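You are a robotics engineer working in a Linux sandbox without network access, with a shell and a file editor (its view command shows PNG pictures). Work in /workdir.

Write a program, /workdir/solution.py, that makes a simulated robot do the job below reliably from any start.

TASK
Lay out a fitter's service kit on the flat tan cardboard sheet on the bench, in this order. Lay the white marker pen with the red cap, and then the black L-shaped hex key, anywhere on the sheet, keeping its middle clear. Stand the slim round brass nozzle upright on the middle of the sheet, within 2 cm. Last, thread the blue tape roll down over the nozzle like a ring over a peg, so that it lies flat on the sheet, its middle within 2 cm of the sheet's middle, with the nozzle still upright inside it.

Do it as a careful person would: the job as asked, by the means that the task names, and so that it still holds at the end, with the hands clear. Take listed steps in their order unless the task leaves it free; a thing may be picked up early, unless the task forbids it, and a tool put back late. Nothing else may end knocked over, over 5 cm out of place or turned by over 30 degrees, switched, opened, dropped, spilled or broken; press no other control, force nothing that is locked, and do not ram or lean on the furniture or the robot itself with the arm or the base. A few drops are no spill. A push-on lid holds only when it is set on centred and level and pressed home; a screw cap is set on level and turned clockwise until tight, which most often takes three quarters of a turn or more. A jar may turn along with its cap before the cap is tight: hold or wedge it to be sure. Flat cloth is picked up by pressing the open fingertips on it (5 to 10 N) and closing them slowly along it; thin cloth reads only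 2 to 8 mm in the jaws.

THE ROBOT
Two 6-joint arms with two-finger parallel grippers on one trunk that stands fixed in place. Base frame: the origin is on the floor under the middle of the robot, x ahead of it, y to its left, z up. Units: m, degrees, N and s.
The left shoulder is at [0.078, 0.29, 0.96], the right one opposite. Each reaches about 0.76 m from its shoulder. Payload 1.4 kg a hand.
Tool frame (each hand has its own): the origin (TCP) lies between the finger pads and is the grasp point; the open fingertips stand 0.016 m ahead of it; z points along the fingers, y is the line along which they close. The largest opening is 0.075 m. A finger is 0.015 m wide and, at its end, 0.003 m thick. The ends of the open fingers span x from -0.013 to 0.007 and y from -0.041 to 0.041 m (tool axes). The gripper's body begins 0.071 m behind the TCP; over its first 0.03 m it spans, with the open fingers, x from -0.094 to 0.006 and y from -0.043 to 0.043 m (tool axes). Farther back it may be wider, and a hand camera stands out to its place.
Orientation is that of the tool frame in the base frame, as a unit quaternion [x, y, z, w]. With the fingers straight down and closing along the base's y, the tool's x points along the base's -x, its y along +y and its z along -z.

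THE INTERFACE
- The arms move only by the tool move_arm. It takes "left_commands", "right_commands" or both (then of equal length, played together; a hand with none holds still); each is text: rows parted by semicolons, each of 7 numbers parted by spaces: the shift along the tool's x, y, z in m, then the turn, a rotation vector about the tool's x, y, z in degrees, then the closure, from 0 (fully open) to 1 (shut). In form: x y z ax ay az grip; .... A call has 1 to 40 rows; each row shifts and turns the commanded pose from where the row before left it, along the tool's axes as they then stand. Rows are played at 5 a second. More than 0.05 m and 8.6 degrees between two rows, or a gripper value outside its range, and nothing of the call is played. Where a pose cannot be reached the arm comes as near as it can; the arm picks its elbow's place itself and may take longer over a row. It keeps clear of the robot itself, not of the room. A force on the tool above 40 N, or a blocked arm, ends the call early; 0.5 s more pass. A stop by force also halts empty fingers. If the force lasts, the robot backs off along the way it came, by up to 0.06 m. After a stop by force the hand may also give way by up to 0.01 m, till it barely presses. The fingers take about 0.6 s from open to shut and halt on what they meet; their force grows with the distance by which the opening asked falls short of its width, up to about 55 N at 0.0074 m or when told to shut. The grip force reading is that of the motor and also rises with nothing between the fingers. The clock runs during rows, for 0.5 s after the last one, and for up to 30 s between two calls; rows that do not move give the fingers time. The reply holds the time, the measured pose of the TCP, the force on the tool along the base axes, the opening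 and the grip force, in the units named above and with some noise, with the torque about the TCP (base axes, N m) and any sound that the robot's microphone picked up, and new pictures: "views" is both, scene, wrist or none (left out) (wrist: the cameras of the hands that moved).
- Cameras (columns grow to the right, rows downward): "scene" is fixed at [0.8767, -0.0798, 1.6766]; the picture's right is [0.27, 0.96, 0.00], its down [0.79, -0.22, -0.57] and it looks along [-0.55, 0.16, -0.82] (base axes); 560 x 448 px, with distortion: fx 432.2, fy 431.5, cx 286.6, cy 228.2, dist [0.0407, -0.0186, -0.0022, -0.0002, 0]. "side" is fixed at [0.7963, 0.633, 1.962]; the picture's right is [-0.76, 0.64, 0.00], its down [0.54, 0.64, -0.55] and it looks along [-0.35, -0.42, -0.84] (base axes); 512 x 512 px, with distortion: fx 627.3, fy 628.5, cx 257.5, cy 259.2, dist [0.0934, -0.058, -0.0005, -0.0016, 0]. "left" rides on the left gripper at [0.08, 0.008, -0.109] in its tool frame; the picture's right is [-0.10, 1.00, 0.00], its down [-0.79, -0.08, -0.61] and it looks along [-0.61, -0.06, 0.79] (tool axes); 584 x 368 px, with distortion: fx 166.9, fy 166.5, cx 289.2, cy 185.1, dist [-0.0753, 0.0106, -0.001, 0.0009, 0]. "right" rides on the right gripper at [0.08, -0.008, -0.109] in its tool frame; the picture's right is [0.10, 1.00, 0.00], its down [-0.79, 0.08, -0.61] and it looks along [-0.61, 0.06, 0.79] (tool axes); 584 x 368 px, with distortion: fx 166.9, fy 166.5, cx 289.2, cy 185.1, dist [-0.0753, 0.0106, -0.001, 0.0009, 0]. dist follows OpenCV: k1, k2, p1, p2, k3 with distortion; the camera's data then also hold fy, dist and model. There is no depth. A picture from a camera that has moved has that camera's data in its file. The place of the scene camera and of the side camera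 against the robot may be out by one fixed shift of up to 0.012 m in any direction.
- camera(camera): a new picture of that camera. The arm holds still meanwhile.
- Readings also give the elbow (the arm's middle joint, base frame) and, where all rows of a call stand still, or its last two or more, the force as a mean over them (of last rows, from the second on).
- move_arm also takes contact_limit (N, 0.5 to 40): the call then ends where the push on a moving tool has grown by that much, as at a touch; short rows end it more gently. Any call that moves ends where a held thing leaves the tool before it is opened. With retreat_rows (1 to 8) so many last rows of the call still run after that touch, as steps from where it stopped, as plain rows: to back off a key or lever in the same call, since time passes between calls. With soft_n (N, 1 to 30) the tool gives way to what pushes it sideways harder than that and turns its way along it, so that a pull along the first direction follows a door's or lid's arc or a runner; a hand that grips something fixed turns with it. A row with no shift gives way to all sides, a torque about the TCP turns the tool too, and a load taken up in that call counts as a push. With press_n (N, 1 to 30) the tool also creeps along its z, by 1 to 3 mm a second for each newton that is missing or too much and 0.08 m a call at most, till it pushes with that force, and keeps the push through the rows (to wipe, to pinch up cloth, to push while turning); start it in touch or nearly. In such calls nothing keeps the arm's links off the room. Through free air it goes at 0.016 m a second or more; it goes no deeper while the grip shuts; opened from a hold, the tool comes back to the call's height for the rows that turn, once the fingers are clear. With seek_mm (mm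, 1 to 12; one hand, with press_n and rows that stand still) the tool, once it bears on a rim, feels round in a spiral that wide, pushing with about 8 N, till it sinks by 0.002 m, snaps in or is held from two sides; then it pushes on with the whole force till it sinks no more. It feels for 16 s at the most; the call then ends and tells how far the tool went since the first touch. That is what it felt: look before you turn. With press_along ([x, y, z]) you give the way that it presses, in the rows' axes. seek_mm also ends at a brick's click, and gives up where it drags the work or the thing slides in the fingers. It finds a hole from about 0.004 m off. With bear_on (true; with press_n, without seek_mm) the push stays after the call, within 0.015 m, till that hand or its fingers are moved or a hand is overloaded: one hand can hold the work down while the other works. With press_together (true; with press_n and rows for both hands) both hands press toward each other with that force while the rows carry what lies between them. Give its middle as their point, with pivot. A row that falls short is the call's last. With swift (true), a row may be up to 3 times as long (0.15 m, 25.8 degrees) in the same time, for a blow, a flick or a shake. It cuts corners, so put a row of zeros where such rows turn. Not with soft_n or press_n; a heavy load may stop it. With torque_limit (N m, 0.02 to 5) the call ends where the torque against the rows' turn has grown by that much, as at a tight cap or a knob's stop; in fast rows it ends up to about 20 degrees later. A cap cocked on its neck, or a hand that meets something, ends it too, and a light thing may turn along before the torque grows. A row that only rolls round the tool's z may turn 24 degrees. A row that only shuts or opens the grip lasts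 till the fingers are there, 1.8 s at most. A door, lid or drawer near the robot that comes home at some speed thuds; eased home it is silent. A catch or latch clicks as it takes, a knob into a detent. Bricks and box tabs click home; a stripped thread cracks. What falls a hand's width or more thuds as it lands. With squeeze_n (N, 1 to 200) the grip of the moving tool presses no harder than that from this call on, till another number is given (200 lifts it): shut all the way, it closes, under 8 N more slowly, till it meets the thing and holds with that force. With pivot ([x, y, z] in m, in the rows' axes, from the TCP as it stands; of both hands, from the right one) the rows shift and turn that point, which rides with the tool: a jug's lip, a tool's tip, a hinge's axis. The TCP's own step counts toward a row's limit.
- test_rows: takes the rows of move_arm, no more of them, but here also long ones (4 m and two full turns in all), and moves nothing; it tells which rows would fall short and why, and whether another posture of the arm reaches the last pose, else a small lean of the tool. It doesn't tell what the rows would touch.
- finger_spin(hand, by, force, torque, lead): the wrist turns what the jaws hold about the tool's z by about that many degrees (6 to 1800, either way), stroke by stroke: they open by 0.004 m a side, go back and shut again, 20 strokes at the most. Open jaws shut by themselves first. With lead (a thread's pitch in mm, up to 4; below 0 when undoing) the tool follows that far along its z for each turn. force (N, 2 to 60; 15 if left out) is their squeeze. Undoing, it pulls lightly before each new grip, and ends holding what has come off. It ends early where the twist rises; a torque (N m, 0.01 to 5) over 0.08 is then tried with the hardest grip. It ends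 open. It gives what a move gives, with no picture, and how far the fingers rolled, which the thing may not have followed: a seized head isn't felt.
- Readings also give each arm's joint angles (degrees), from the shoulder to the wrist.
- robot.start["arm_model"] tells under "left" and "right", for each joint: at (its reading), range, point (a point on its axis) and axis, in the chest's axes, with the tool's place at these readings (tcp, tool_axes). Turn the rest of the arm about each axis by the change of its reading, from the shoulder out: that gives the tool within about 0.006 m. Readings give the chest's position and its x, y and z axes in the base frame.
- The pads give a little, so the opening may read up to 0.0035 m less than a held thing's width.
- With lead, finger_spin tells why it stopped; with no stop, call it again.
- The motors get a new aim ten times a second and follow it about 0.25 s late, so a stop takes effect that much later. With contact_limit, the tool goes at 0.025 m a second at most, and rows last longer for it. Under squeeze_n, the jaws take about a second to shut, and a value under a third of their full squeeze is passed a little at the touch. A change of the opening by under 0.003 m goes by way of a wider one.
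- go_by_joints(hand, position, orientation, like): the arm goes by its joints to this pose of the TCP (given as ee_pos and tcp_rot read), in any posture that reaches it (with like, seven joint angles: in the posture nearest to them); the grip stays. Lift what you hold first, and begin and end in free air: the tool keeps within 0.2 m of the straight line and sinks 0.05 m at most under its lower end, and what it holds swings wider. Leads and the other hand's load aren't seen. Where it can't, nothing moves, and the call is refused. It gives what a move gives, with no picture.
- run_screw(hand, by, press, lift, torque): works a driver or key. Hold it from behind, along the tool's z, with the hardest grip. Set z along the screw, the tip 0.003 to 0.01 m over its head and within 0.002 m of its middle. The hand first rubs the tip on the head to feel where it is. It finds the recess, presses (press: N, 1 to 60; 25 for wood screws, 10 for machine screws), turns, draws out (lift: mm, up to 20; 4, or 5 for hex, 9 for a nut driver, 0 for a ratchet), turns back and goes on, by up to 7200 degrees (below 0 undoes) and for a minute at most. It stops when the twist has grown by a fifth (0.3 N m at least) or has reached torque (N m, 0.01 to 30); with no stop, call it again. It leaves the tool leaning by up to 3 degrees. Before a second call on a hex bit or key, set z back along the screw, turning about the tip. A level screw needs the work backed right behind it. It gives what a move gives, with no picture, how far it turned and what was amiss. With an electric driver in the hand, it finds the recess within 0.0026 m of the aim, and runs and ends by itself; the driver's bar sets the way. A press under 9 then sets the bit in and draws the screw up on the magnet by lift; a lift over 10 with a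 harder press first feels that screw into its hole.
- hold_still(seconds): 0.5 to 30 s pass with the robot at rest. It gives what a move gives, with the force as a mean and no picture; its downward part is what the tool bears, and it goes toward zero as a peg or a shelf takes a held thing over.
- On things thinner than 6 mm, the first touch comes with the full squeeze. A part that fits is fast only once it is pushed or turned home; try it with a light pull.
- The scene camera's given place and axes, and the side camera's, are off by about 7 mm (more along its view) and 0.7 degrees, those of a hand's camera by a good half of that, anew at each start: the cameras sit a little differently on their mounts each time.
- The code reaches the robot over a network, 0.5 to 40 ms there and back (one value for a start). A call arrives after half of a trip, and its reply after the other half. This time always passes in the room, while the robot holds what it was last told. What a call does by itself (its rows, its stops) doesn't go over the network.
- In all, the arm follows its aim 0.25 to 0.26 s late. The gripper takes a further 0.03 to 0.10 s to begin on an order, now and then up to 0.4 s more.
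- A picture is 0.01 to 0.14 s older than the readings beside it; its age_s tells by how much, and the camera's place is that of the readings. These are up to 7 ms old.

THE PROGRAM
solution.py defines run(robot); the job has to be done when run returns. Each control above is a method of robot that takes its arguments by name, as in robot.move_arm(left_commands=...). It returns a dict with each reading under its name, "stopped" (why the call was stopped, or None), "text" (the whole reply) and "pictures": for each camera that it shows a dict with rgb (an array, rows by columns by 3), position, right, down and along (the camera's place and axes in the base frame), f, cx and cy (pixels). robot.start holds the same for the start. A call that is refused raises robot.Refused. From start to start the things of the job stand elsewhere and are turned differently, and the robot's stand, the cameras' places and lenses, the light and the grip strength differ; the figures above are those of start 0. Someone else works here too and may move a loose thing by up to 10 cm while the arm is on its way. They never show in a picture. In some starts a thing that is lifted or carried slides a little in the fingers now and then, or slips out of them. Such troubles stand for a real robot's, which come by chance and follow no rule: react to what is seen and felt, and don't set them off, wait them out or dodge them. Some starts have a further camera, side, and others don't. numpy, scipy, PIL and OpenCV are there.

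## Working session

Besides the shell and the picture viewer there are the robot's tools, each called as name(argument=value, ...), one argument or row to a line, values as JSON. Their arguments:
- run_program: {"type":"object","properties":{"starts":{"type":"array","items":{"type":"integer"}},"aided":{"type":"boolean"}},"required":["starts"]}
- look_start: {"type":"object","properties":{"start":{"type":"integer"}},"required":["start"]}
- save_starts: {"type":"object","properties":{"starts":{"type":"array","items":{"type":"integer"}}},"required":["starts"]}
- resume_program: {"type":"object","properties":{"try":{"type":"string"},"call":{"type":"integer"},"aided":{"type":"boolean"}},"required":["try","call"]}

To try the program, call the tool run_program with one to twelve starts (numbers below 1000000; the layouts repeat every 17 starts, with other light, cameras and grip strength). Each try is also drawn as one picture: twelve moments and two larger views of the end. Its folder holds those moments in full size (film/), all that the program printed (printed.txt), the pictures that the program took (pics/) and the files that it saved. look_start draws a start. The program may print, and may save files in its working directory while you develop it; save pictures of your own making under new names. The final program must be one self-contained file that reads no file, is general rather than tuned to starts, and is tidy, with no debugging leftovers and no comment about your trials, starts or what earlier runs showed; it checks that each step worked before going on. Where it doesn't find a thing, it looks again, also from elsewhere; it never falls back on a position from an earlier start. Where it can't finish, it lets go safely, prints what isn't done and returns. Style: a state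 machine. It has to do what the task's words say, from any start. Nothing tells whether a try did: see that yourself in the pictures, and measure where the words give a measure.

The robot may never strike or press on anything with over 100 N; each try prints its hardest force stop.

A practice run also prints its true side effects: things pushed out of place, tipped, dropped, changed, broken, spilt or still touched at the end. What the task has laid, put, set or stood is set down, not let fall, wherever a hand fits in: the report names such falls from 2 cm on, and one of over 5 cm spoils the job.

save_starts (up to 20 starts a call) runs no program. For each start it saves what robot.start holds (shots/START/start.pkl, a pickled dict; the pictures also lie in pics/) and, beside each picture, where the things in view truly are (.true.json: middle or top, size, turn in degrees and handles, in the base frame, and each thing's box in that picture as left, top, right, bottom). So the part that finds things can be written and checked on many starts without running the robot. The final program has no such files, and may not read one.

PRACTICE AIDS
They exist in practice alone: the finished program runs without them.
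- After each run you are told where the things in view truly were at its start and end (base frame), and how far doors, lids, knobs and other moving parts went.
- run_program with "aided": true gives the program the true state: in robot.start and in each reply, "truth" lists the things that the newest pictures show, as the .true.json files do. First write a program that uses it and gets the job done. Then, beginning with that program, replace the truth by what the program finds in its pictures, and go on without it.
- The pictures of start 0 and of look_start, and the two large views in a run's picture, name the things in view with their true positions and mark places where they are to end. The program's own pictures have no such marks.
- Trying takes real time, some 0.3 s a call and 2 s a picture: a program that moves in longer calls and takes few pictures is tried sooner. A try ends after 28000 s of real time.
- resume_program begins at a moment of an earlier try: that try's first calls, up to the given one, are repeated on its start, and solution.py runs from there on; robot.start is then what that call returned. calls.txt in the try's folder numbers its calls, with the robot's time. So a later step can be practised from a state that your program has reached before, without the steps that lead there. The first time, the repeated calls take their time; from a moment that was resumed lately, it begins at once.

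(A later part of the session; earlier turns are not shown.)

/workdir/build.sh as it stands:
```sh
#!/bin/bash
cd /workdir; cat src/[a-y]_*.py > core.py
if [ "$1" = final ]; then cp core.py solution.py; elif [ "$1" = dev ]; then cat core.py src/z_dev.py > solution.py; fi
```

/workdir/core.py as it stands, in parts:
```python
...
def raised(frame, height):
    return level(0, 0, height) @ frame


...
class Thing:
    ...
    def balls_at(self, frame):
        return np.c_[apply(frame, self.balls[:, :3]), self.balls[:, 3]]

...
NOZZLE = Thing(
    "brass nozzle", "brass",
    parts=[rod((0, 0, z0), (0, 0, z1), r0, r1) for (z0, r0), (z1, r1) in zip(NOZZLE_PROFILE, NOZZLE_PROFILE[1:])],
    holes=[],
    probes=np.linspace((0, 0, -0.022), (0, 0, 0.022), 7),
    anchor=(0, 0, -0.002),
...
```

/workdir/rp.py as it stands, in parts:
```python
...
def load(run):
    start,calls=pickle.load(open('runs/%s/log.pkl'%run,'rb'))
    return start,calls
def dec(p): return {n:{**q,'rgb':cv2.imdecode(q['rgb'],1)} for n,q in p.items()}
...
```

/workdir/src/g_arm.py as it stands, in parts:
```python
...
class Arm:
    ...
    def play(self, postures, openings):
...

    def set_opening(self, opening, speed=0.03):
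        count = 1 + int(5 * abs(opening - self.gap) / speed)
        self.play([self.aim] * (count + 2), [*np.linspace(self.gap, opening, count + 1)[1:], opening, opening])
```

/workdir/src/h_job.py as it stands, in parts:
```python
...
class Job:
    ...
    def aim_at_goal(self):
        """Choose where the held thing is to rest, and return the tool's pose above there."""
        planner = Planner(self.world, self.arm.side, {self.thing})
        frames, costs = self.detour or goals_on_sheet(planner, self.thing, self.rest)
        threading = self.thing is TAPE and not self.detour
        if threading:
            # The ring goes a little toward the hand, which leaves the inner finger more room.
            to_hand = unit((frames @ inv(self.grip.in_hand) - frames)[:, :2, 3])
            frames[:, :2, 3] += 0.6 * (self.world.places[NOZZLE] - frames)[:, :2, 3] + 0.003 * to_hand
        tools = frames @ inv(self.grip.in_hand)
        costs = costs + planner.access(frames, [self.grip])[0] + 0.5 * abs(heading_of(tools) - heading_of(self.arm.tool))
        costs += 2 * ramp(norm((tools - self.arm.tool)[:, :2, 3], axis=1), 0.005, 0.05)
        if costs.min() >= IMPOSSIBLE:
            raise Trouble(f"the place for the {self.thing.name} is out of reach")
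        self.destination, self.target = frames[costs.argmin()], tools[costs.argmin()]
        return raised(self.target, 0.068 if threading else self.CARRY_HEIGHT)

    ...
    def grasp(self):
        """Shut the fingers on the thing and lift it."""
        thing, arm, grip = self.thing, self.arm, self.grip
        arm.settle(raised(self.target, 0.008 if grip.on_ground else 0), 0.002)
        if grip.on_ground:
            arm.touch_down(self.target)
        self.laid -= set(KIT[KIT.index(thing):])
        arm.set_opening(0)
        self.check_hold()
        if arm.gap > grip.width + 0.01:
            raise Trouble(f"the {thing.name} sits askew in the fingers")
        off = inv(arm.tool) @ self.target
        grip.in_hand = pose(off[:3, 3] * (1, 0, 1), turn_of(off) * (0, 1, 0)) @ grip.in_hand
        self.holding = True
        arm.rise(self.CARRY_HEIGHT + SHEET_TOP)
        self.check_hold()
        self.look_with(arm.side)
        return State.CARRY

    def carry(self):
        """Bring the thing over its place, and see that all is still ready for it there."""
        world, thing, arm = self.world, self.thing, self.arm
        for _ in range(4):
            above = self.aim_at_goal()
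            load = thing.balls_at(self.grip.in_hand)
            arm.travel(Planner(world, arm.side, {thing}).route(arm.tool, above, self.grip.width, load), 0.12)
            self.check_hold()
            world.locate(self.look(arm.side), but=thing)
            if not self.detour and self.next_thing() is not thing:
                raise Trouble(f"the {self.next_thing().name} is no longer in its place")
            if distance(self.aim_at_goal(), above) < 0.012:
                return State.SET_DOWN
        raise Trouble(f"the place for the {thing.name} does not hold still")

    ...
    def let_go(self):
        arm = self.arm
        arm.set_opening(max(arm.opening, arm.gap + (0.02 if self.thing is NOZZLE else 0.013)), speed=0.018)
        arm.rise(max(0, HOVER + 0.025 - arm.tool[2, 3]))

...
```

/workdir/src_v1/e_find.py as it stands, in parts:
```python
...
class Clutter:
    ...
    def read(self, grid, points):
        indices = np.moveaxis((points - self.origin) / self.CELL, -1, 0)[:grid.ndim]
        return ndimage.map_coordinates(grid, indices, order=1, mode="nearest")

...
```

```bash
cd /workdir && python - <<'E'
from rp import *
import glob,os
for d in sorted(glob.glob('runs/00[5679]*')):
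    s,c=load(os.path.basename(d)); out=[]
    prev={'left':0,'right':0}
    for i,(n,kw,o,st) in enumerate(c):
        if n!='move_arm': continue
        side='left' if 'left_commands' in kw else 'right'
        cl=[float(r.split()[-1]) for r in kw[side+'_commands'].split(';')]
        if cl[-1]==1 and o[side+'_finger_force']<30: out.append('#%d %s F%.0f gap%.1f %s'%(i,st[:9],o[side+'_finger_force'],o[side+'_finger_gap']*1000,[round((1-x)*75,1) for x in cl] if cl[0]<1 else ''))
    print(d,out)
s,c=load('009_start10')
for i in (66,89,90,180): print(c[i][1]); print(c[i][2]['text'][:1500])
E
```

```text
runs/005_start0 []
runs/006_start1 []
runs/006_start2 []
runs/006_start3 []
runs/006_start4 []
runs/006_start5 ['#67 grasp:hex F6 gap5.5 [25.3, 20.3, 15.2, 10.1, 5.1, 0.0, 0.0, 0.0]', '#69 lift:hex  F6 gap5.5 ', '#70 carry:hex F7 gap5.5 ', '#74 set_down: F6 gap5.5 ', '#75 set_down: F6 gap5.5 ', '#76 set_down: F6 gap5.5 ', '#77 set_down: F6 gap5.5 ', '#78 set_down: F6 gap5.5 ', '#79 set_down: F6 gap5.5 ', '#80 set_down: F6 gap5.5 ', '#81 set_down: F7 gap5.5 ']
runs/006_start6 ['#79 grasp:hex F5 gap5.7 [25.2, 20.1, 15.1, 10.1, 5.0, 0.0, 0.0, 0.0]']
runs/006_start7 []
runs/006_start8 []
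runs/007_start10 []
runs/007_start11 []
runs/007_start12 []
runs/007_start13 []
runs/007_start14 []
runs/007_start15 []
runs/007_start16 []
runs/007_start9 ['#75 grasp:hex F7 gap5.3 [25.0, 20.0, 15.0, 10.0, 5.0, 0.0, 0.0, 0.0]', '#77 lift:hex  F7 gap5.3 ', '#78 carry:hex F7 gap5.3 ', '#82 set_down: F6 gap5.3 ', '#83 set_down: F6 gap5.3 ', '#84 set_down: F6 gap5.3 ', '#85 set_down: F6 gap5.3 ', '#86 set_down: F6 gap5.3 ', '#87 set_down: F7 gap5.3 ', '#88 set_down: F6 gap5.3 ']
runs/009_start10 ['#89 grasp:hex F7 gap5.2 [25.0, 20.0, 15.0, 10.0, 5.0, 0.0, 0.0, 0.0]', '#90 grasp:hex F6 gap5.2 ', '#180 grasp:hex F6 gap5.5 [25.2, 20.1, 15.1, 10.1, 5.0, 0.0, 0.0, 0.0]', '#181 grasp:hex F6 gap5.4 ']
runs/009_start12 []
{'right_commands': '-0.000000 0.000000 0.000000 0.000000 0.000000 -0.000000 0.662222; -0.000000 0.000000 0.000000 0.000000 0.000000 -0.000000 0.729778; -0.000000 0.000000 0.000000 0.000000 0.000000 -0.000000 0.797333; -0.000000 0.000000 0.000000 0.000000 0.000000 -0.000000 0.864889; -0.000000 0.000000 0.000000 0.000000 0.000000 -0.000000 0.932444; -0.000000 0.000000 0.000000 0.000000 0.000000 -0.000000 1.000000; -0.000000 0.000000 0.000000 0.000000 0.000000 -0.000000 1.000000; -0.000000 0.000000 0.000000 0.000000 0.000000 -0.000000 1.000000'}
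time_s: 89.7
left_ee_pos: [0.2764, 0.4357, 0.9526]
left_tcp_rot: [-0.003, 0.999, -0.003, 0.053]
left_contact_force: [-0.5, -1.6, 0.2]
left_mean force: [-1.77, -1.95, -1.12]
left_wrist_torque: [0.02, -0.01, 0.04]
left_finger_gap: 0.0748
left_finger_force: 0.0
left_joint angles: [-29.5, 0.3, 0.0, 109.8, 64.8, 86.7, -29.0]
left_elbow: [0.0779, 0.3143, 1.2219]
right_ee_pos: [0.4037, -0.4985, 0.7802]
right_tcp_rot: [0.778, 0.621, -0.053, 0.084]
right_contact_force: [-3.8, 1.3, 3.1]
right_mean force: [-2.43, 1.58, 3.76]
right_wrist_torque: [0.03, 0.03, 0.01]
right_finger_gap: 0.0047
right_finger_force: 51.9
right_joint angles: [-32.2, 36.3, 0.0, 103.3, 33.2, 98.9, 70.1]
right_elbow: [0.2078, -0.3948, 1.1725]
right joints allow a turn about the tool's z of: [40.0, -200.0]
chest position: [0.0, 0.0001, 0.9599]
chest axes: [[1.0, 0.0, 0.0], [0.0, 1.0, -0.0001], [0.0, 0.0001, 1.0]]
{'right_commands': '0.000000 0.000000 0.000000 -0.000000 0.000000 -0.000000 0.666667; 0.000000 0.000000 0.000000 -0.000000 0.000000 -0.000000 0.733333; 0.000000 0.000000 0.000000 -0.000000 0.000000 -0.000000 0.800000; 0.000000 0.000000 0.000000 -0.000000 0.000000 -0.000000 0.866667; 0.000000 0.000000 0.000000 -0.000000 0.000000 -0.000000 0.933333; 0.000000 0.000000 0.000000 -0.000000 0.000000 -0.000000 1.000000; 0.000000 0.000000 0.000000 -0.000000 0.000000 -0.000000 1.000000; 0.000000 0.000000 0.000000 -0.000000 0.000000 -0.000000 1.000000'}
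time_s: 119.1
left_ee_pos: [0.2765, 0.4361, 0.9526]
left_tcp_rot: [-0.003, 0.999, -0.003, 0.053]
left_contact_force: [0.2, -0.6, 0.6]
left_mean force: [0.1, -0.28, 0.01]
left_wrist_torque: [0.03, 0.02, 0.0]
left_finger_gap: 0.0748
left_finger_force: 0.1
left_joint angles: [-29.5, 0.3, 0.0, 109.8, 64.8, 86.7, -29.0]
left_elbow: [0.0775, 0.308, 1.2235]
right_ee_pos: [0.3848, -0.4154, 0.7792]
right_tcp_rot: [0.607, 0.787, -0.041, 0.098]
right_contact_force: [-2.3, 0.4, 4.7]
right_mean force: [-2.56, 0.84, 4.61]
right_wrist_torque: [-0.01, 0.1, 0.01]
right_finger_gap: 0.0052
right_finger_force: 6.9
right_joint angles: [-21.7, 27.8, 0.0, 118.3, 24.3, 97.6, 52.9]
right_elbow: [0.1942, -0.3535, 1.195]
right joints allow a turn about the tool's z of: [60.0, -180.0]
chest position: [-0.0001, 0.0001, 0.9599]
chest axes: [[1.0, 0.0, 0.0001], [0.0, 1.0, -0.0001], [-0.0001, 0.0001, 1.0]]
{'right_commands': '-0.006851 0.002394 -0.015059 -0.659144 -0.827691 0.140440 1.000000; -0.002242 0.001185 -0.007553 -0.105450 -0.089969 0.019032 1.000000; -0.001972 0.000375 -0.009728 -0.001065 -0.000821 0.000190 1.000000; -0.001498 0.000245 -0.007300 -0.000719 -0.004329 0.003967 1.000000; -0.000701 0.000074 -0.003396 -0.000287 -0.004760 0.004676 1.000000'}
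time_s: 120.6
left_ee_pos: [0.2765, 0.4361, 0.9526]
left_tcp_rot: [-0.003, 0.999, -0.003, 0.053]
left_contact_force: [-0.1, 0.2, -0.4]
left_wrist_torque: [-0.01, -0.04, -0.02]
left_finger_gap: 0.0748
left_finger_force: 0.1
left_joint angles: [-29.5, 0.3, 0.0, 109.8, 64.8, 86.7, -29.0]
left_elbow: [0.0775, 0.308, 1.2235]
right_ee_pos: [0.3826, -0.4148, 0.8107]
right_tcp_rot: [0.608, 0.787, -0.041, 0.099]
right_contact_force: [-0.4, -0.1, -2.8]
right_wrist_torque: [0.0, -0.06, 0.0]
right_finger_gap: 0.0052
right_finger_force: 6.5
right_joint angles: [-21.7, 22.9, 0.0, 116.8, 30.5, 97.6, 53.0]
right_elbow: [0.1715, -0.345, 1.2003]
right joints allow a turn about the tool's z of: [60.0, -180.0]
chest position: [0.0, 0.0001, 0.9599]
chest axes: [[1.0, 0.0, 0.0], [0.0, 1.0, 0.0], [0.0, 0.0, 1.0]]
{'right_commands': '-0.000000 0.000000 0.000000 0.000000 0.000000 -0.000000 0.664444; -0.000000 0.000000 0.000000 0.000000 0.000000 -0.000000 0.731556; -0.000000 0.000000 0.000000 0.000000 0.000000 -0.000000 0.798667; -0.000000 0.000000 0.000000 0.000000 0.000000 -0.000000 0.865778; -0.000000 0.000000 0.000000 0.000000 0.000000 -0.000000 0.932889; -0.000000 0.000000 0.000000 0.000000 0.000000 -0.000000 1.000000; -0.000000 0.000000 0.000000 0.000000 0.000000 -0.000000 1.000000; -0.000000 0.000000 0.000000 0.000000 0.000000 -0.000000 1.000000'}
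time_s: 221.6
left_ee_pos: [0.2763, 0.4363, 0.9526]
left_tcp_rot: [-0.003, 0.999, -0.003, 0.053]
left_contact_force: [-0.3, -0.4, 0.3]
left_mean force: [0.04, -0.06, -0.12]
left_wrist_torque: [0.0, 0.01, 0.01]
left_finger_gap: 0.0748
left_finger_force: 0.0
left_joint angles: [-29.6, 0.3, 0.0, 109.8, 64.8, 86.7, -29.1]
left_elbow: [0.0821, 0.3099, 1.2223]
right_ee_pos: [0.4289, -0.1266, 0.7813]
right_tcp_rot: [-0.39, 0.913, 0.046, 0.112]
right_contact_force: [0.5, 0.0, 3.2]
right_mean force: [-0.36, -0.54, 3.51]
right_wrist_torque: [-0.03, 0.15, -0.01]
right_finger_gap: 0.0055
right_finger_force: 5.5
right_joint angles: [25.4, 38.5, 0.0, 99.3, 29.2, 85.3, -20.4]
right_elbow: [0.2297, -0.2203, 1.165]
right joints allow a turn about the tool's z of: [140.0, -100.0]
chest position: [0.0, 0.0001, 0.9599]
chest axes: [[1.0, 0.0, 0.0], [0.0, 1.0, 0.0], [0.0, 0.0, 1.0]]
```

```bash
cd /workdir && python - <<'E'
from rp import *
import glob,os
for d in sorted(glob.glob('runs/00[5679]*')):
    s,c=load(os.path.basename(d)); out={}
    for i,(n,kw,o,st) in enumerate(c):
        if n!='move_arm' or not st.startswith('carry'): continue
        side='left' if 'left_commands' in kw else 'right'
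        out[st[6:9]]='%.0fN %.1f'%(o[side+'_finger_force'],o[side+'_finger_gap']*1000)
    print(d[5:],' | '.join(k+' '+v for k,v in out.items()))
E
python - <<'E'
import re
p='/workdir/src/g_arm.py'; s=open(p).read()
s=s.replace('''    def set_opening(self, opening, speed=0.03):
        count = 1 + int(5 * abs(opening - self.gap) / speed)
        self.play([self.aim] * (count + 2), [*np.linspace(self.gap, opening, count + 1)[1:], opening, opening])
''','''    def work_fingers(self, gently_to, then, speed):
        count = 1 + int(5 * abs(gently_to - self.gap) / speed)
        self.play([self.aim] * (count + 2), [*np.linspace(self.gap, gently_to, count + 1)[1:], then, then])

    def open(self, opening):
        self.work_fingers(opening, opening, speed=0.018)

    def shut(self, width):
        """Close on a thing of this width; anew if the fingers halt with hardly any force."""
        for _ in range(3):
            self.work_fingers(width + 0.005, 0, speed=0.03)
            if self.world.readings[f"{self.side}_finger_force"] > 15:
                return
''')
open(p,'w').write(s)
p='/workdir/src/h_job.py'; s=open(p).read()
s=s.replace("arm.set_opening(0)\n","arm.shut(grip.width)\n")
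s=s.replace("arm.set_opening(max(arm.opening, arm.gap + (0.02 if self.thing is NOZZLE else 0.013)), speed=0.018)","arm.open(max(arm.opening, arm.gap + (0.02 if self.thing is NOZZLE else 0.013)))")
s=s.replace("0.068 if threading","0.08 if threading")
s=s.replace("""            load = thing.balls_at(self.grip.in_hand)
""","""            load = np.vstack([thing.balls_at(inv(arm.tool) @ raised(arm.tool, -sag) @ self.grip.in_hand) for sag in (0, 0.012)])
""")
open(p,'w').write(s)
E
grep -n set_opening src/*; ./build.sh dev
```

```text
005_start0 mar 52N 15.4 | hex 55N 4.8 | bra 55N 21.2 | tap 53N 17.6
006_start1 mar 50N 15.4 | hex 60N 4.7 | bra 58N 20.7 | tap 56N 16.7
006_start2 mar 56N 15.8 | hex 59N 4.8 | bra 59N 20.9 | tap 52N 18.6
006_start3 mar 57N 15.4 | hex 57N 4.7 | bra 57N 20.9 | tap 51N 17.4
006_start4 mar 50N 15.3 | hex 50N 4.4 | bra 50N 20.8 | tap 47N 18.2
006_start5 mar 50N 15.5 | hex 7N 5.5 | bra 52N 20.8 | tap 46N 18.7
006_start6 mar 43N 15.4 | hex 51N 4.7 | bra 49N 20.8 | tap 49N 18.3
006_start7 mar 51N 15.5 | hex 51N 4.8 | bra 50N 20.6 | tap 51N 18.8
006_start8 mar 46N 15.6 | hex 50N 4.5 | bra 50N 21.1 | tap 45N 17.1
007_start10 
007_start11 mar 42N 15.8 | hex 51N 4.6 | bra 46N 21.2 | tap 47N 17.3
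007_start12 mar 57N 15.7 | hex 51N 4.8 | bra 55N 21.1
007_start13 mar 48N 15.9 | hex 51N 4.5 | bra 49N 21.0 | tap 51N 19.1
007_start14 mar 49N 15.3 | hex 53N 4.8 | bra 52N 20.9 | tap 53N 18.7
007_start15 mar 57N 15.5 | hex 59N 4.6 | bra 58N 20.7 | tap 59N 16.9
007_start16 mar 49N 15.6 | hex 59N 4.9 | bra 59N 21.1 | tap 52N 18.8
007_start9 mar 38N 15.7 | hex 7N 5.3 | bra 57N 21.2 | tap 46N 16.2
009_start10 mar 50N 15.9 | hex 52N 4.3 | bra 50N 21.1 | tap 50N 18.3
009_start12 mar 56N 15.5 | hex 57N 4.7 | bra 55N 20.9 | tap 56N 17.9
```

run_program(
  starts=[14,23,24,26,32,33],
  aided=true,
)

```text
start 14: the program ran to its end; ended at 173 s after 153 calls; force stops 0; side effects: none; picture: runs/010_start14/film.png
truly, at the start (base frame, m): marker pen middle [0.412, 0.447, 0.769], turned 71.0 degrees; corrugated layer pad middle [0.459, -0.085, 0.761], turned 21.0 degrees; hex key middle [0.493, -0.384, 0.762], turned 155.0 degrees; brass nozzle middle [0.509, -0.3, 0.785], turned -95.0 degrees; masking tape middle [0.465, 0.221, 0.772], turned 4.0 degrees; brass fitting middle [0.66, 0.122, 0.807], turned -26.0 degrees; brass fitting middle [0.659, 0.086, 0.807], turned -139.0 degrees; brass fitting middle [0.66, 0.228, 0.807], turned 157.0 degrees; brass fitting middle [0.659, 0.264, 0.807], turned -80.0 degrees; brass fitting middle [0.66, 0.301, 0.807], turned 157.0 degrees; brass fitting middle [0.696, 0.123, 0.807], turned -150.0 degrees; brass fitting middle [0.697, 0.086, 0.807], turned 159.0 degrees; brass fitting middle [0.696, 0.227, 0.807], turned 28.0 degrees; brass fitting middle [0.659, 0.338, 0.807], turned 160.0 degrees; brass fitting middle [0.696, 0.264, 0.807], turned 85.0 degrees
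truly, at the end (base frame, m): marker pen middle [0.419, 0.024, 0.772], turned 36.0 degrees; corrugated layer pad middle [0.459, -0.085, 0.761], turned 21.0 degrees; hex key middle [0.51, -0.197, 0.765], turned -174.0 degrees; brass nozzle middle [0.457, -0.086, 0.788], turned -91.0 degrees; masking tape middle [0.452, -0.079, 0.775], turned -3.0 degrees; bench carton front flap middle [0.604, -0.475, 0.84], turned to 258.0 degrees (shut 0.0, open 240.0); brass fitting middle [0.659, 0.448, 0.807], turned 161.0 degrees; brass fitting middle [0.659, 0.411, 0.807], turned 40.0 degrees; brass fitting middle [0.66, 0.485, 0.807], turned 90.0 degrees; brass fitting middle [0.66, 0.375, 0.807], turned 164.0 degrees; brass fitting middle [0.659, 0.338, 0.807], turned 160.0 degrees; brass fitting middle [0.66, 0.301, 0.807], turned 157.0 degrees; brass fitting middle [0.659, 0.264, 0.807], turned -80.0 degrees; brass fitting middle [0.696, 0.448, 0.807], turned 156.0 degrees
truly, parts that move: bench carton front flap turns from 0 (shut) to 240 (open) degrees: 258 at the start, 258 to 258 on the way, 258 at the end; bench carton left flap turns from 0 (shut) to 240 (open) degrees: 255 at the start, 255 to 255 on the way, 255 at the end; bench carton right flap turns from 0 (shut) to 240 (open) degrees: 255 at the start, 255 to 255 on the way, 255 at the end
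The kit is laid out.

start 23: the program ran to its end; ended at 227 s after 206 calls; force stops 0; side effects: none; picture: runs/010_start23/film.png
truly, at the start (base frame, m): marker pen middle [0.577, 0.276, 0.769], turned -100.0 degrees; corrugated layer pad middle [0.447, -0.096, 0.761], turned -174.0 degrees; hex key middle [0.433, -0.326, 0.762], turned 135.0 degrees; brass nozzle middle [0.527, -0.403, 0.785], turned -161.0 degrees; masking tape middle [0.451, 0.173, 0.772], turned -78.0 degrees; brass fitting middle [0.66, 0.435, 0.807], turned 90.0 degrees; brass fitting middle [0.659, 0.398, 0.807], turned 161.0 degrees; brass fitting middle [0.659, 0.361, 0.807], turned 40.0 degrees; brass fitting middle [0.66, 0.325, 0.807], turned 164.0 degrees; bench carton front flap middle [0.604, -0.525, 0.84], turned to 258.0 degrees (shut 0.0, open 240.0); brass fitting middle [0.659, 0.288, 0.807], turned 160.0 degrees; brass fitting middle [0.696, 0.436, 0.807], turned -33.0 degrees; brass fitting middle [0.696, 0.398, 0.807], turned 156.0 degrees; brass fitting middle [0.696, 0.361, 0.807], turned 42.0 degrees
truly, at the end (base frame, m): marker pen middle [0.43, 0.033, 0.771], turned -159.0 degrees; corrugated layer pad middle [0.445, -0.087, 0.761], turned -174.0 degrees; hex key middle [0.466, -0.203, 0.765], turned -178.0 degrees; brass nozzle middle [0.444, -0.085, 0.788], turned -169.0 degrees; masking tape middle [0.443, -0.089, 0.775], turned -70.0 degrees; bench carton front flap middle [0.604, -0.525, 0.84], turned to 258.0 degrees (shut 0.0, open 240.0); brass fitting middle [0.66, 0.435, 0.807], turned 90.0 degrees; brass fitting middle [0.659, 0.398, 0.807], turned 161.0 degrees; brass fitting middle [0.659, 0.361, 0.807], turned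 40.0 degrees; brass fitting middle [0.66, 0.325, 0.807], turned 164.0 degrees; brass fitting middle [0.659, 0.288, 0.807], turned 160.0 degrees
truly, parts that move: bench carton front flap turns from 0 (shut) to 240 (open) degrees: 258 at the start, 258 to 258 on the way, 258 at the end; bench carton left flap turns from 0 (shut) to 240 (open) degrees: 255 at the start, 255 to 255 on the way, 255 at the end; bench carton right flap turns from 0 (shut) to 240 (open) degrees: 255 at the start, 255 to 255 on the way, 255 at the end
SET_DOWN: the brass nozzle does not come down on the sheet
The kit is laid out.

start 24: the program ran to its end; ended at 176 s after 153 calls; force stops 0; side effects: none; picture: runs/010_start24/film.png
truly, at the start (base frame, m): marker pen middle [0.524, 0.36, 0.769], turned -120.0 degrees; corrugated layer pad middle [0.47, 0.0, 0.761], turned 0.0 degrees; hex key middle [0.378, -0.298, 0.762], turned -113.0 degrees; brass nozzle middle [0.592, -0.317, 0.785], turned 0.0 degrees; masking tape middle [0.403, 0.25, 0.772], turned 173.0 degrees; brass fitting middle [0.659, 0.461, 0.807], turned 40.0 degrees; brass fitting middle [0.659, 0.498, 0.807], turned 161.0 degrees; brass fitting middle [0.66, 0.425, 0.807], turned 164.0 degrees; brass fitting middle [0.66, 0.535, 0.807], turned 90.0 degrees; brass fitting middle [0.659, 0.388, 0.807], turned 160.0 degrees; brass fitting middle [0.66, 0.351, 0.807], turned 157.0 degrees
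truly, at the end (base frame, m): marker pen middle [0.466, 0.112, 0.771], turned -165.0 degrees; corrugated layer pad middle [0.47, 0.0, 0.761], turned 0.0 degrees; hex key middle [0.477, -0.123, 0.765], turned -180.0 degrees; brass nozzle middle [0.476, -0.003, 0.788], turned -4.0 degrees; masking tape middle [0.47, 0.003, 0.775], turned 179.0 degrees; bench carton front flap middle [0.604, -0.425, 0.84], turned to 258.0 degrees (shut 0.0, open 240.0); brass fitting middle [0.66, 0.425, 0.807], turned 164.0 degrees; brass fitting middle [0.659, 0.461, 0.807], turned 40.0 degrees; brass fitting middle [0.659, 0.388, 0.807], turned 160.0 degrees; brass fitting middle [0.659, 0.498, 0.807], turned 161.0 degrees; brass fitting middle [0.66, 0.351, 0.807], turned 157.0 degrees; brass fitting middle [0.66, 0.535, 0.807], turned 90.0 degrees; brass fitting middle [0.659, 0.314, 0.807], turned -80.0 degrees; brass fitting middle [0.66, 0.278, 0.807], turned 157.0 degrees
truly, parts that move: bench carton front flap turns from 0 (shut) to 240 (open) degrees: 258 at the start, 258 to 258 on the way, 258 at the end; bench carton left flap turns from 0 (shut) to 240 (open) degrees: 255 at the start, 255 to 255 on the way, 255 at the end; bench carton right flap turns from 0 (shut) to 240 (open) degrees: 255 at the start, 255 to 255 on the way, 255 at the end
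The kit is laid out.

start 26: the program ran to its end; ended at 179 s after 156 calls; force stops 0; side effects: none; picture: runs/010_start26/film.png
truly, at the start (base frame, m): marker pen middle [0.517, 0.416, 0.769], turned 123.0 degrees; corrugated layer pad middle [0.475, -0.008, 0.761], turned -14.0 degrees; hex key middle [0.466, -0.369, 0.762], turned 97.0 degrees; brass nozzle middle [0.595, -0.325, 0.785], turned -139.0 degrees; masking tape middle [0.448, 0.243, 0.772], turned -96.0 degrees
truly, at the end (base frame, m): marker pen middle [0.499, 0.102, 0.772], turned 152.0 degrees; corrugated layer pad middle [0.475, -0.008, 0.761], turned -14.0 degrees; hex key middle [0.453, -0.131, 0.765], turned 151.0 degrees; brass nozzle middle [0.479, -0.008, 0.788], turned -137.0 degrees; masking tape middle [0.474, -0.006, 0.775], turned -91.0 degrees; bench carton front flap middle [0.654, -0.425, 0.84], turned to 258.0 degrees (shut 0.0, open 240.0)
truly, parts that move: bench carton front flap turns from 0 (shut) to 240 (open) degrees: 258 at the start, 258 to 258 on the way, 258 at the end; bench carton left flap turns from 0 (shut) to 240 (open) degrees: 255 at the start, 255 to 255 on the way, 255 at the end; bench carton right flap turns from 0 (shut) to 240 (open) degrees: 255 at the start, 255 to 255 on the way, 255 at the end
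The kit is laid out.

start 32: the program ran to its end; ended at 180 s after 157 calls; force stops 0; side effects: none; picture: runs/010_start32/film.png
truly, at the start (base frame, m): marker pen middle [0.543, 0.307, 0.769], turned 80.0 degrees; corrugated layer pad middle [0.496, -0.105, 0.761], turned 3.0 degrees; hex key middle [0.472, -0.354, 0.762], turned -156.0 degrees; brass nozzle middle [0.581, -0.425, 0.785], turned -136.0 degrees; masking tape middle [0.489, 0.136, 0.772], turned 86.0 degrees; brass fitting middle [0.66, 0.435, 0.807], turned 90.0 degrees; brass fitting middle [0.659, 0.398, 0.807], turned 161.0 degrees; brass fitting middle [0.659, 0.361, 0.807], turned 40.0 degrees; brass fitting middle [0.66, 0.325, 0.807], turned 164.0 degrees; brass fitting middle [0.659, 0.288, 0.807], turned 160.0 degrees; bench carton front flap middle [0.604, -0.525, 0.84], turned to 258.0 degrees (shut 0.0, open 240.0); brass fitting middle [0.659, 0.036, 0.807], turned -139.0 degrees; brass fitting middle [0.696, 0.436, 0.807], turned -33.0 degrees; brass fitting middle [0.696, 0.398, 0.807], turned 156.0 degrees; brass fitting middle [0.66, 0.251, 0.807], turned 157.0 degrees; brass fitting middle [0.696, 0.361, 0.807], turned 42.0 degrees
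truly, at the end (base frame, m): marker pen middle [0.489, 0.004, 0.772], turned 17.0 degrees; corrugated layer pad middle [0.495, -0.105, 0.761], turned 3.0 degrees; hex key middle [0.485, -0.227, 0.765], turned -178.0 degrees; brass nozzle middle [0.501, -0.108, 0.788], turned -142.0 degrees; masking tape middle [0.496, -0.104, 0.775], turned 109.0 degrees; bench carton front flap middle [0.604, -0.527, 0.84], turned to 258.0 degrees (shut 0.0, open 240.0); brass fitting middle [0.66, 0.435, 0.807], turned 90.0 degrees; brass fitting middle [0.659, 0.398, 0.807], turned 161.0 degrees; brass fitting middle [0.659, 0.361, 0.807], turned 40.0 degrees; brass fitting middle [0.66, 0.325, 0.807], turned 164.0 degrees; brass fitting middle [0.659, 0.288, 0.807], turned 160.0 degrees; brass fitting middle [0.696, 0.436, 0.807], turned -33.0 degrees
truly, parts that move: bench carton front flap turns from 0 (shut) to 240 (open) degrees: 258 at the start, 258 to 258 on the way, 258 at the end; bench carton left flap turns from 0 (shut) to 240 (open) degrees: 255 at the start, 255 to 255 on the way, 255 at the end; bench carton right flap turns from 0 (shut) to 240 (open) degrees: 255 at the start, 255 to 255 on the way, 255 at the end
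The kit is laid out.

start 33: the program ran to its end; ended at 206 s after 183 calls; force stops 0; side effects: none; picture: runs/010_start33/film.png
truly, at the start (base frame, m): marker pen middle [0.51, 0.274, 0.769], turned 159.0 degrees; corrugated layer pad middle [0.52, -0.1, 0.761], turned 0.0 degrees; hex key middle [0.469, -0.332, 0.762], turned -130.0 degrees; brass nozzle middle [0.629, -0.401, 0.785], turned 86.0 degrees; masking tape middle [0.48, 0.148, 0.772], turned -169.0 degrees
truly, at the end (base frame, m): marker pen middle [0.516, 0.015, 0.772], turned 180.0 degrees; corrugated layer pad middle [0.52, -0.099, 0.761], turned 0.0 degrees; hex key middle [0.529, -0.222, 0.765], turned 180.0 degrees; brass nozzle middle [0.526, -0.102, 0.788], turned 84.0 degrees; masking tape middle [0.523, -0.099, 0.775], turned -154.0 degrees; bench carton front flap middle [0.654, -0.525, 0.84], turned to 258.0 degrees (shut 0.0, open 240.0)
truly, parts that move: bench carton front flap turns from 0 (shut) to 240 (open) degrees: 258 at the start, 258 to 258 on the way, 258 at the end; bench carton left flap turns from 0 (shut) to 240 (open) degrees: 255 at the start, 255 to 255 on the way, 255 at the end; bench carton right flap turns from 0 (shut) to 240 (open) degrees: 255 at the start, 255 to 255 on the way, 255 at the end
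DESCEND: the marker pen is not between the fingers
DESCEND: the marker pen is not between the fingers
The kit is laid out.
```

```bash
cd /workdir && sed -n 14,45p runs/010_start23/log.txt | cut -c1-200; echo; sed -n 1,16p runs/010_start33/log.txt | cut -c1-200; export OMP_NUM_THREADS=1; python ev.py '010*'
```

```text
#73 94s cpu0.1 descend hex r at(432 -311 3 y134 t0) TRUE(432 -310 2 y135 t0) -> GRASP
#81 103s cpu0.1 grasp hex r tool(433 -308 48 h-45 t10 r-1) off[-1. -2. 32.] gap 4.6 held(431 -313 33 y135 t1) TRUE(430 -311 32 y135 t1) INH[2. 1. 0.] -> CARRY
#85 105s cpu0.9 carry hex r tool(457 -201 48 h-9 t10 r0) off[-1.  0. 27.] gap 4.6 held(458 -206 32 y171 t0) TRUE(457 -207 33 y171 t0) INH[ 0. -1. -1.] -> SET_DOWN
#93 114s cpu0.1 set_down hex r tool(456 -201 20 h-9 t10 r-0) off[-2.  0. -1.] gap 4.6 held(457 -206 5 y171 t0) -> RELEASE
#100 120s cpu0.8 release hex r at(457 -206 6 y171 t0) sheet(447 -97 3 y6 t0) TRUE(456 -207 5 y171 t0) -> CHOOSE
#100 120s cpu0.2 plan bra r target(522 -397 25 h-32 t25 r0) open 0.050 -> APPROACH
#105 124s cpu0.7 approach bra r at(525 -402 25 y-32 t0) TRUE(527 -403 25 y-161 t0) -> DESCEND
#108 129s cpu0.1 descend bra r at(526 -402 25 y-32 t0) TRUE(527 -403 25 y-161 t0) -> GRASP
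#112 133s cpu0.1 grasp bra r tool(522 -399 54 h-32 t25 r0) off[ 1. -0. 29.] gap 14.1 held(525 -401 53 y-32 t0) TRUE(522 -399 27 y-165 t1) INH[14.  0. 23.] -> CARRY
#116 137s cpu0.5 carry bra r tool(445 -99 56 h-34 t26 r-0) off[ 3. -7. 27.] gap 14.1 held(448 -101 56 y-34 t1) TRUE(446 -98 28 y-168 t1) INH[15.  2. 23.] -> SET_DOWN
#124 146s cpu0.1 set_down bra r tool(442 -93 56 h-33 t25 r-0) off[-0. -0. 27.] gap 14.1 held(445 -95 55 y-33 t0) -> TROUBLE the brass nozzle does not come down on the sheet
#124 146s cpu0.0 recover bra r at(448 -101 56 y-34 t1) TRUE(446 -98 28 y-168 t1) -> CARRY
#128 148s cpu0.5 carry bra r tool(437 -296 53 h-40 t25 r0) off[-0.  2. 28.] gap 14.1 held(440 -298 53 y-40 t0) TRUE(439 -294 25 y-173 t0) INH[15.  2. 24.] -> SET_DOWN
#136 157s cpu0.1 set_down bra r tool(438 -298 52 h-40 t26 r0) off[ 0. -0. 27.] gap 14.1 held(440 -300 52 y-40 t0) -> RELEASE
#141 161s cpu0.8 release bra r at(440 -298 25 y-34 t0) sheet(445 -88 3 y6 t0) TRUE(440 -297 25 y-173 t0) -> CHOOSE
#141 161s cpu0.2 plan bra r target(436 -295 25 h-34 t20 r0) open 0.050 -> APPROACH
#145 163s cpu0.9 approach bra r at(439 -297 25 y-34 t0) TRUE(440 -297 25 y-173 t0) -> DESCEND
#148 167s cpu0.1 descend bra r at(439 -297 25 y-34 t0) TRUE(440 -297 25 y-173 t0) -> GRASP
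#151 171s cpu0.1 grasp bra r tool(433 -296 53 h-34 t20 r-0) off[-2. -2. 27.] gap 21.0 held(437 -298 54 y-34 t1) TRUE(437 -298 53 y-173 t0) INH[0. 1. 1.] -> CARRY
#155 174s cpu0.5 carry bra r tool(439 -86 52 h-34 t20 r-0) off[-2. -0. 25.] gap 20.8 held(443 -88 53 y-34 t1) TRUE(443 -87 53 y-171 t0) INH[1. 1. 0.] -> SET_DOWN
#162 182s cpu0.1 set_down bra r tool(439 -86 28 h-33 t20 r-0) off[-1. -0.  1.] gap 20.8 held(443 -88 29 y-33 t0) -> RELEASE
#167 186s cpu0.8 release bra r at(445 -87 28 y-2 t0) sheet(445 -88 3 y6 t0) TRUE(444 -85 28 y-169 t0) -> CHOOSE
#167 186s cpu1.4 plan tap r target(434 125 20 h-9 t40 r0) open 0.034 -> APPROACH
#171 191s cpu0.7 approach tap r at(451 173 13 y171 t0) TRUE(451 173 12 y-78 t0) -> DESCEND
#178 199s cpu0.1 descend tap r at(453 174 13 y171 t0) TRUE(451 173 12 y-78 t0) -> GRASP
#182 203s cpu0.1 grasp tap r tool(438 124 42 h-8 t40 r-2) off[-0. -5. 22.] gap 18.7 held(451 169 33 y172 t2) TRUE(445 171 34 y-74 t1) INH[ 4.  1. -4.] -> CARRY
#186 206s cpu1.0 carry tap r tool(432 -135 99 h-4 t39 r-1) off[-3.  3. 76.] gap 18.7 held(441 -89 91 y176 t1) TRUE(437 -86 92 y-69 t1) INH[ 2.  3. -4.] -> SET_DOWN
#195 217s cpu0.1 set_down tap r tool(436 -137 23 h-4 t41 r0) off[ 1.  1. -0.] gap 18.6 held(445 -91 16 y176 t1) -> RELEASE
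#200 222s cpu0.8 release tap r at(444 -92 16 y170 t0) sheet(444 -89 3 y6 t0) TRUE(443 -89 15 y-70 t0) -> CHOOSE
#206 227s cpu1.1 inspect  r sheet(444 -88 3 y6 t0)tap(441 -88 16 y162 t0) bra(443 -86 28 y0 t0) hex(455 -193 6 y-178 t0) mar(431 32 12 y-158 t0) -> DONE

#16 28s cpu3.2 survey  l sheet(519 -99 3 y0 t0)tap(481 147 13 y-1 t0) mar(511 273 9 y159 t0) bra(625 -400 25 y0 t0) hex(452 -332 3 y-130 t0) -> CHOOSE
#16 28s cpu0.5 plan mar l target(506 275 16 h-21 t20 r0) open 0.044 -> APPROACH
#20 33s cpu0.6 approach mar l at(511 269 9 y159 t0) TRUE(510 274 9 y159 t0) -> DESCEND
#23 37s cpu0.1 descend mar l at(511 269 9 y159 t0) TRUE(510 274 9 y159 t0) -> TROUBLE the marker pen is not between the fingers
#28 41s cpu0.6 recover mar l at(512 269 9 y159 t0) TRUE(510 274 9 y159 t0) -> CHOOSE
#28 41s cpu0.5 plan mar l target(505 272 15 h-21 t40 r0) open 0.044 -> APPROACH
#32 44s cpu0.7 approach mar l at(509 272 9 y159 t0) TRUE(510 274 9 y159 t0) -> DESCEND
#35 48s cpu0.1 descend mar l at(509 272 9 y159 t0) TRUE(510 274 9 y159 t0) -> TROUBLE the marker pen is not between the fingers
#40 52s cpu0.6 recover mar l at(508 272 9 y159 t0) TRUE(510 274 9 y159 t0) -> CHOOSE
#40 52s cpu0.5 plan mar l target(506 275 21 h-21 t10 r-12) open 0.044 -> APPROACH
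#44 55s cpu0.7 approach mar l at(511 270 9 y159 t0) TRUE(510 274 9 y159 t0) -> DESCEND
#47 59s cpu0.1 descend mar l at(511 268 9 y160 t0) TRUE(510 274 9 y159 t0) -> GRASP
#57 69s cpu0.1 grasp mar l tool(510 272 51 h-20 t10 r-12) off[ 0.  0. 30.] gap 15.4 held(511 268 37 y160 t0) TRUE(510 275 36 y159 t2) INH[ 3.  6. -1.] -> CARRY
#61 73s cpu0.9 carry mar l tool(517 16 51 h0 t10 r-12) off[ 1.  3. 26.] gap 15.4 held(520 13 38 y-180 t0) TRUE(518 17 40 y179 t2) INH[ 1.  4. -3.] -> SET_DOWN
#73 85s cpu0.1 set_down mar l tool(515 13 23 h0 t10 r-12) off[-1.  0. -3.] gap 15.4 held(518 10 9 y-180 t0) -> RELEASE
#79 90s cpu0.8 release mar l at(516 13 12 y179 t0) sheet(519 -100 3 y0 t0) TRUE(516 14 12 y180 t0) -> CHOOSE
010_start14 #35 slide marker [ 6. -5.  1.] tilt 36; #131 slide maskin [ 2. -4.  3.] tilt 1
010_start23 #17 approach:mar moved marker [ 3. 67.  0.] yaw+0 t0; #44 slide marker [ 7. -4.  4.] tilt 10; #82 slide hex ke [-4. -4.  0.] tilt 0; #113 carry:brass  moved marker [-6. 18. -2.] yaw-1 t54; #113 carry:brass  moved corrug [-2. 10.  0.] yaw+0 t0; #113 carry:brass  moved hex ke [ 0. 16.  0.] yaw-349 t0; #113 slide brass  [-6. -9.  2.] tilt 1; #125 slide brass  [ 5.  6. -2.] tilt 0; #152 slide brass  [-5. -5.  2.] tilt 0; #183 slide maskin [-0.  6. -6.] tilt 1
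010_start24 #34 slide marker [ 2. -6. -0.] tilt 38; #103 slide brass  [5. 3. 2.] tilt 1; #132 slide maskin [ 1. -5. -0.] tilt 1
010_start26 #37 slide marker [ 3.  4. -1.] tilt 1; #75 slide hex ke [-1. -6.  0.] tilt 0; #106 slide brass  [-2. -6.  2.] tilt 2; #135 slide maskin [5. 1. 0.] tilt 1
010_start32 #35 slide marker [0. 7. 2.] tilt 1; #132 slide maskin [6. 4. 2.] tilt 1
010_start33 #58 slide marker [-2.  4.  0.] tilt 2; #160 slide maskin [7. 3. 0.] tilt 2
```

```bash
cd /workdir && python - <<'E'
from rp import *
s,c=load('010_start23')
for i in list(range(104,114)):
    n,kw,o,st=c[i]
    rows=len(kw.get('right_commands','').split(';'))
    print(i,n,st,rows,o.get('time_s'),o.get('right_finger_gap'),o.get('right_finger_force'),o.get('right_ee_pos'),o.get('right_contact_force'),o.get('right_wrist_torque'))
ims=[]
for run,idx in (('010_start23',(107,111,147,150)),('009_start10',(142,145,182,186)),('010_start33',(22,34,46,56))):
    s,c=load(run); row=[]
    for i in idx:
        p=list(dec(c[i][2]['pictures']).values())[0]; cx,cy=int(p['cx']),int(p['cy'])
        im=cv2.copyMakeBorder(p['rgb'],50,50,50,50,0)[cy+50-90:cy+50+130,cx+50-90:cx+50+90]
        row.append(cv2.resize(im,None,fx=1.6,fy=1.6,interpolation=cv2.INTER_CUBIC))
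    ims.append(np.hstack(row))
cv2.imwrite('v/a.png',np.vstack(ims)[...,::-1])
E
```

```text
104 camera approach:brass nozzle 1 None None None None None None
105 move_arm descend:brass nozzle 3 126.5 0.0501 0.1 [0.5226, -0.4012, 0.8382] [3.6, -0.2, 1.5] [0.05, 0.07, 0.04]
106 move_arm descend:brass nozzle 8 128.7 0.0501 0.0 [0.522, -0.4018, 0.7875] [1.9, 0.6, 1.2] [0.05, 0.09, 0.02]
107 camera descend:brass nozzle 1 None None None None None None
108 move_arm grasp:brass nozzle 2 129.8 0.0501 0.0 [0.5242, -0.402, 0.7892] [-3.2, 1.1, -0.7] [-0.06, 0.01, 0.0]
109 move_arm grasp:brass nozzle 6 131.8 0.0208 51.1 [0.5263, -0.4025, 0.7901] [-0.6, 0.9, 0.9] [-0.06, -0.07, -0.01]
110 move_arm grasp:brass nozzle 5 133.4 0.0141 51.3 [0.5244, -0.4023, 0.8187] [3.8, 0.1, -3.0] [-0.08, -0.07, -0.01]
111 camera grasp:brass nozzle 1 None None None None None None
112 move_arm carry:brass nozzle 15 137.1 0.0141 51.3 [0.4478, -0.091, 0.8187] [-5.0, -4.8, -0.7] [0.01, -0.03, 0.03]
113 camera carry:brass nozzle 1 None None None None None None
```

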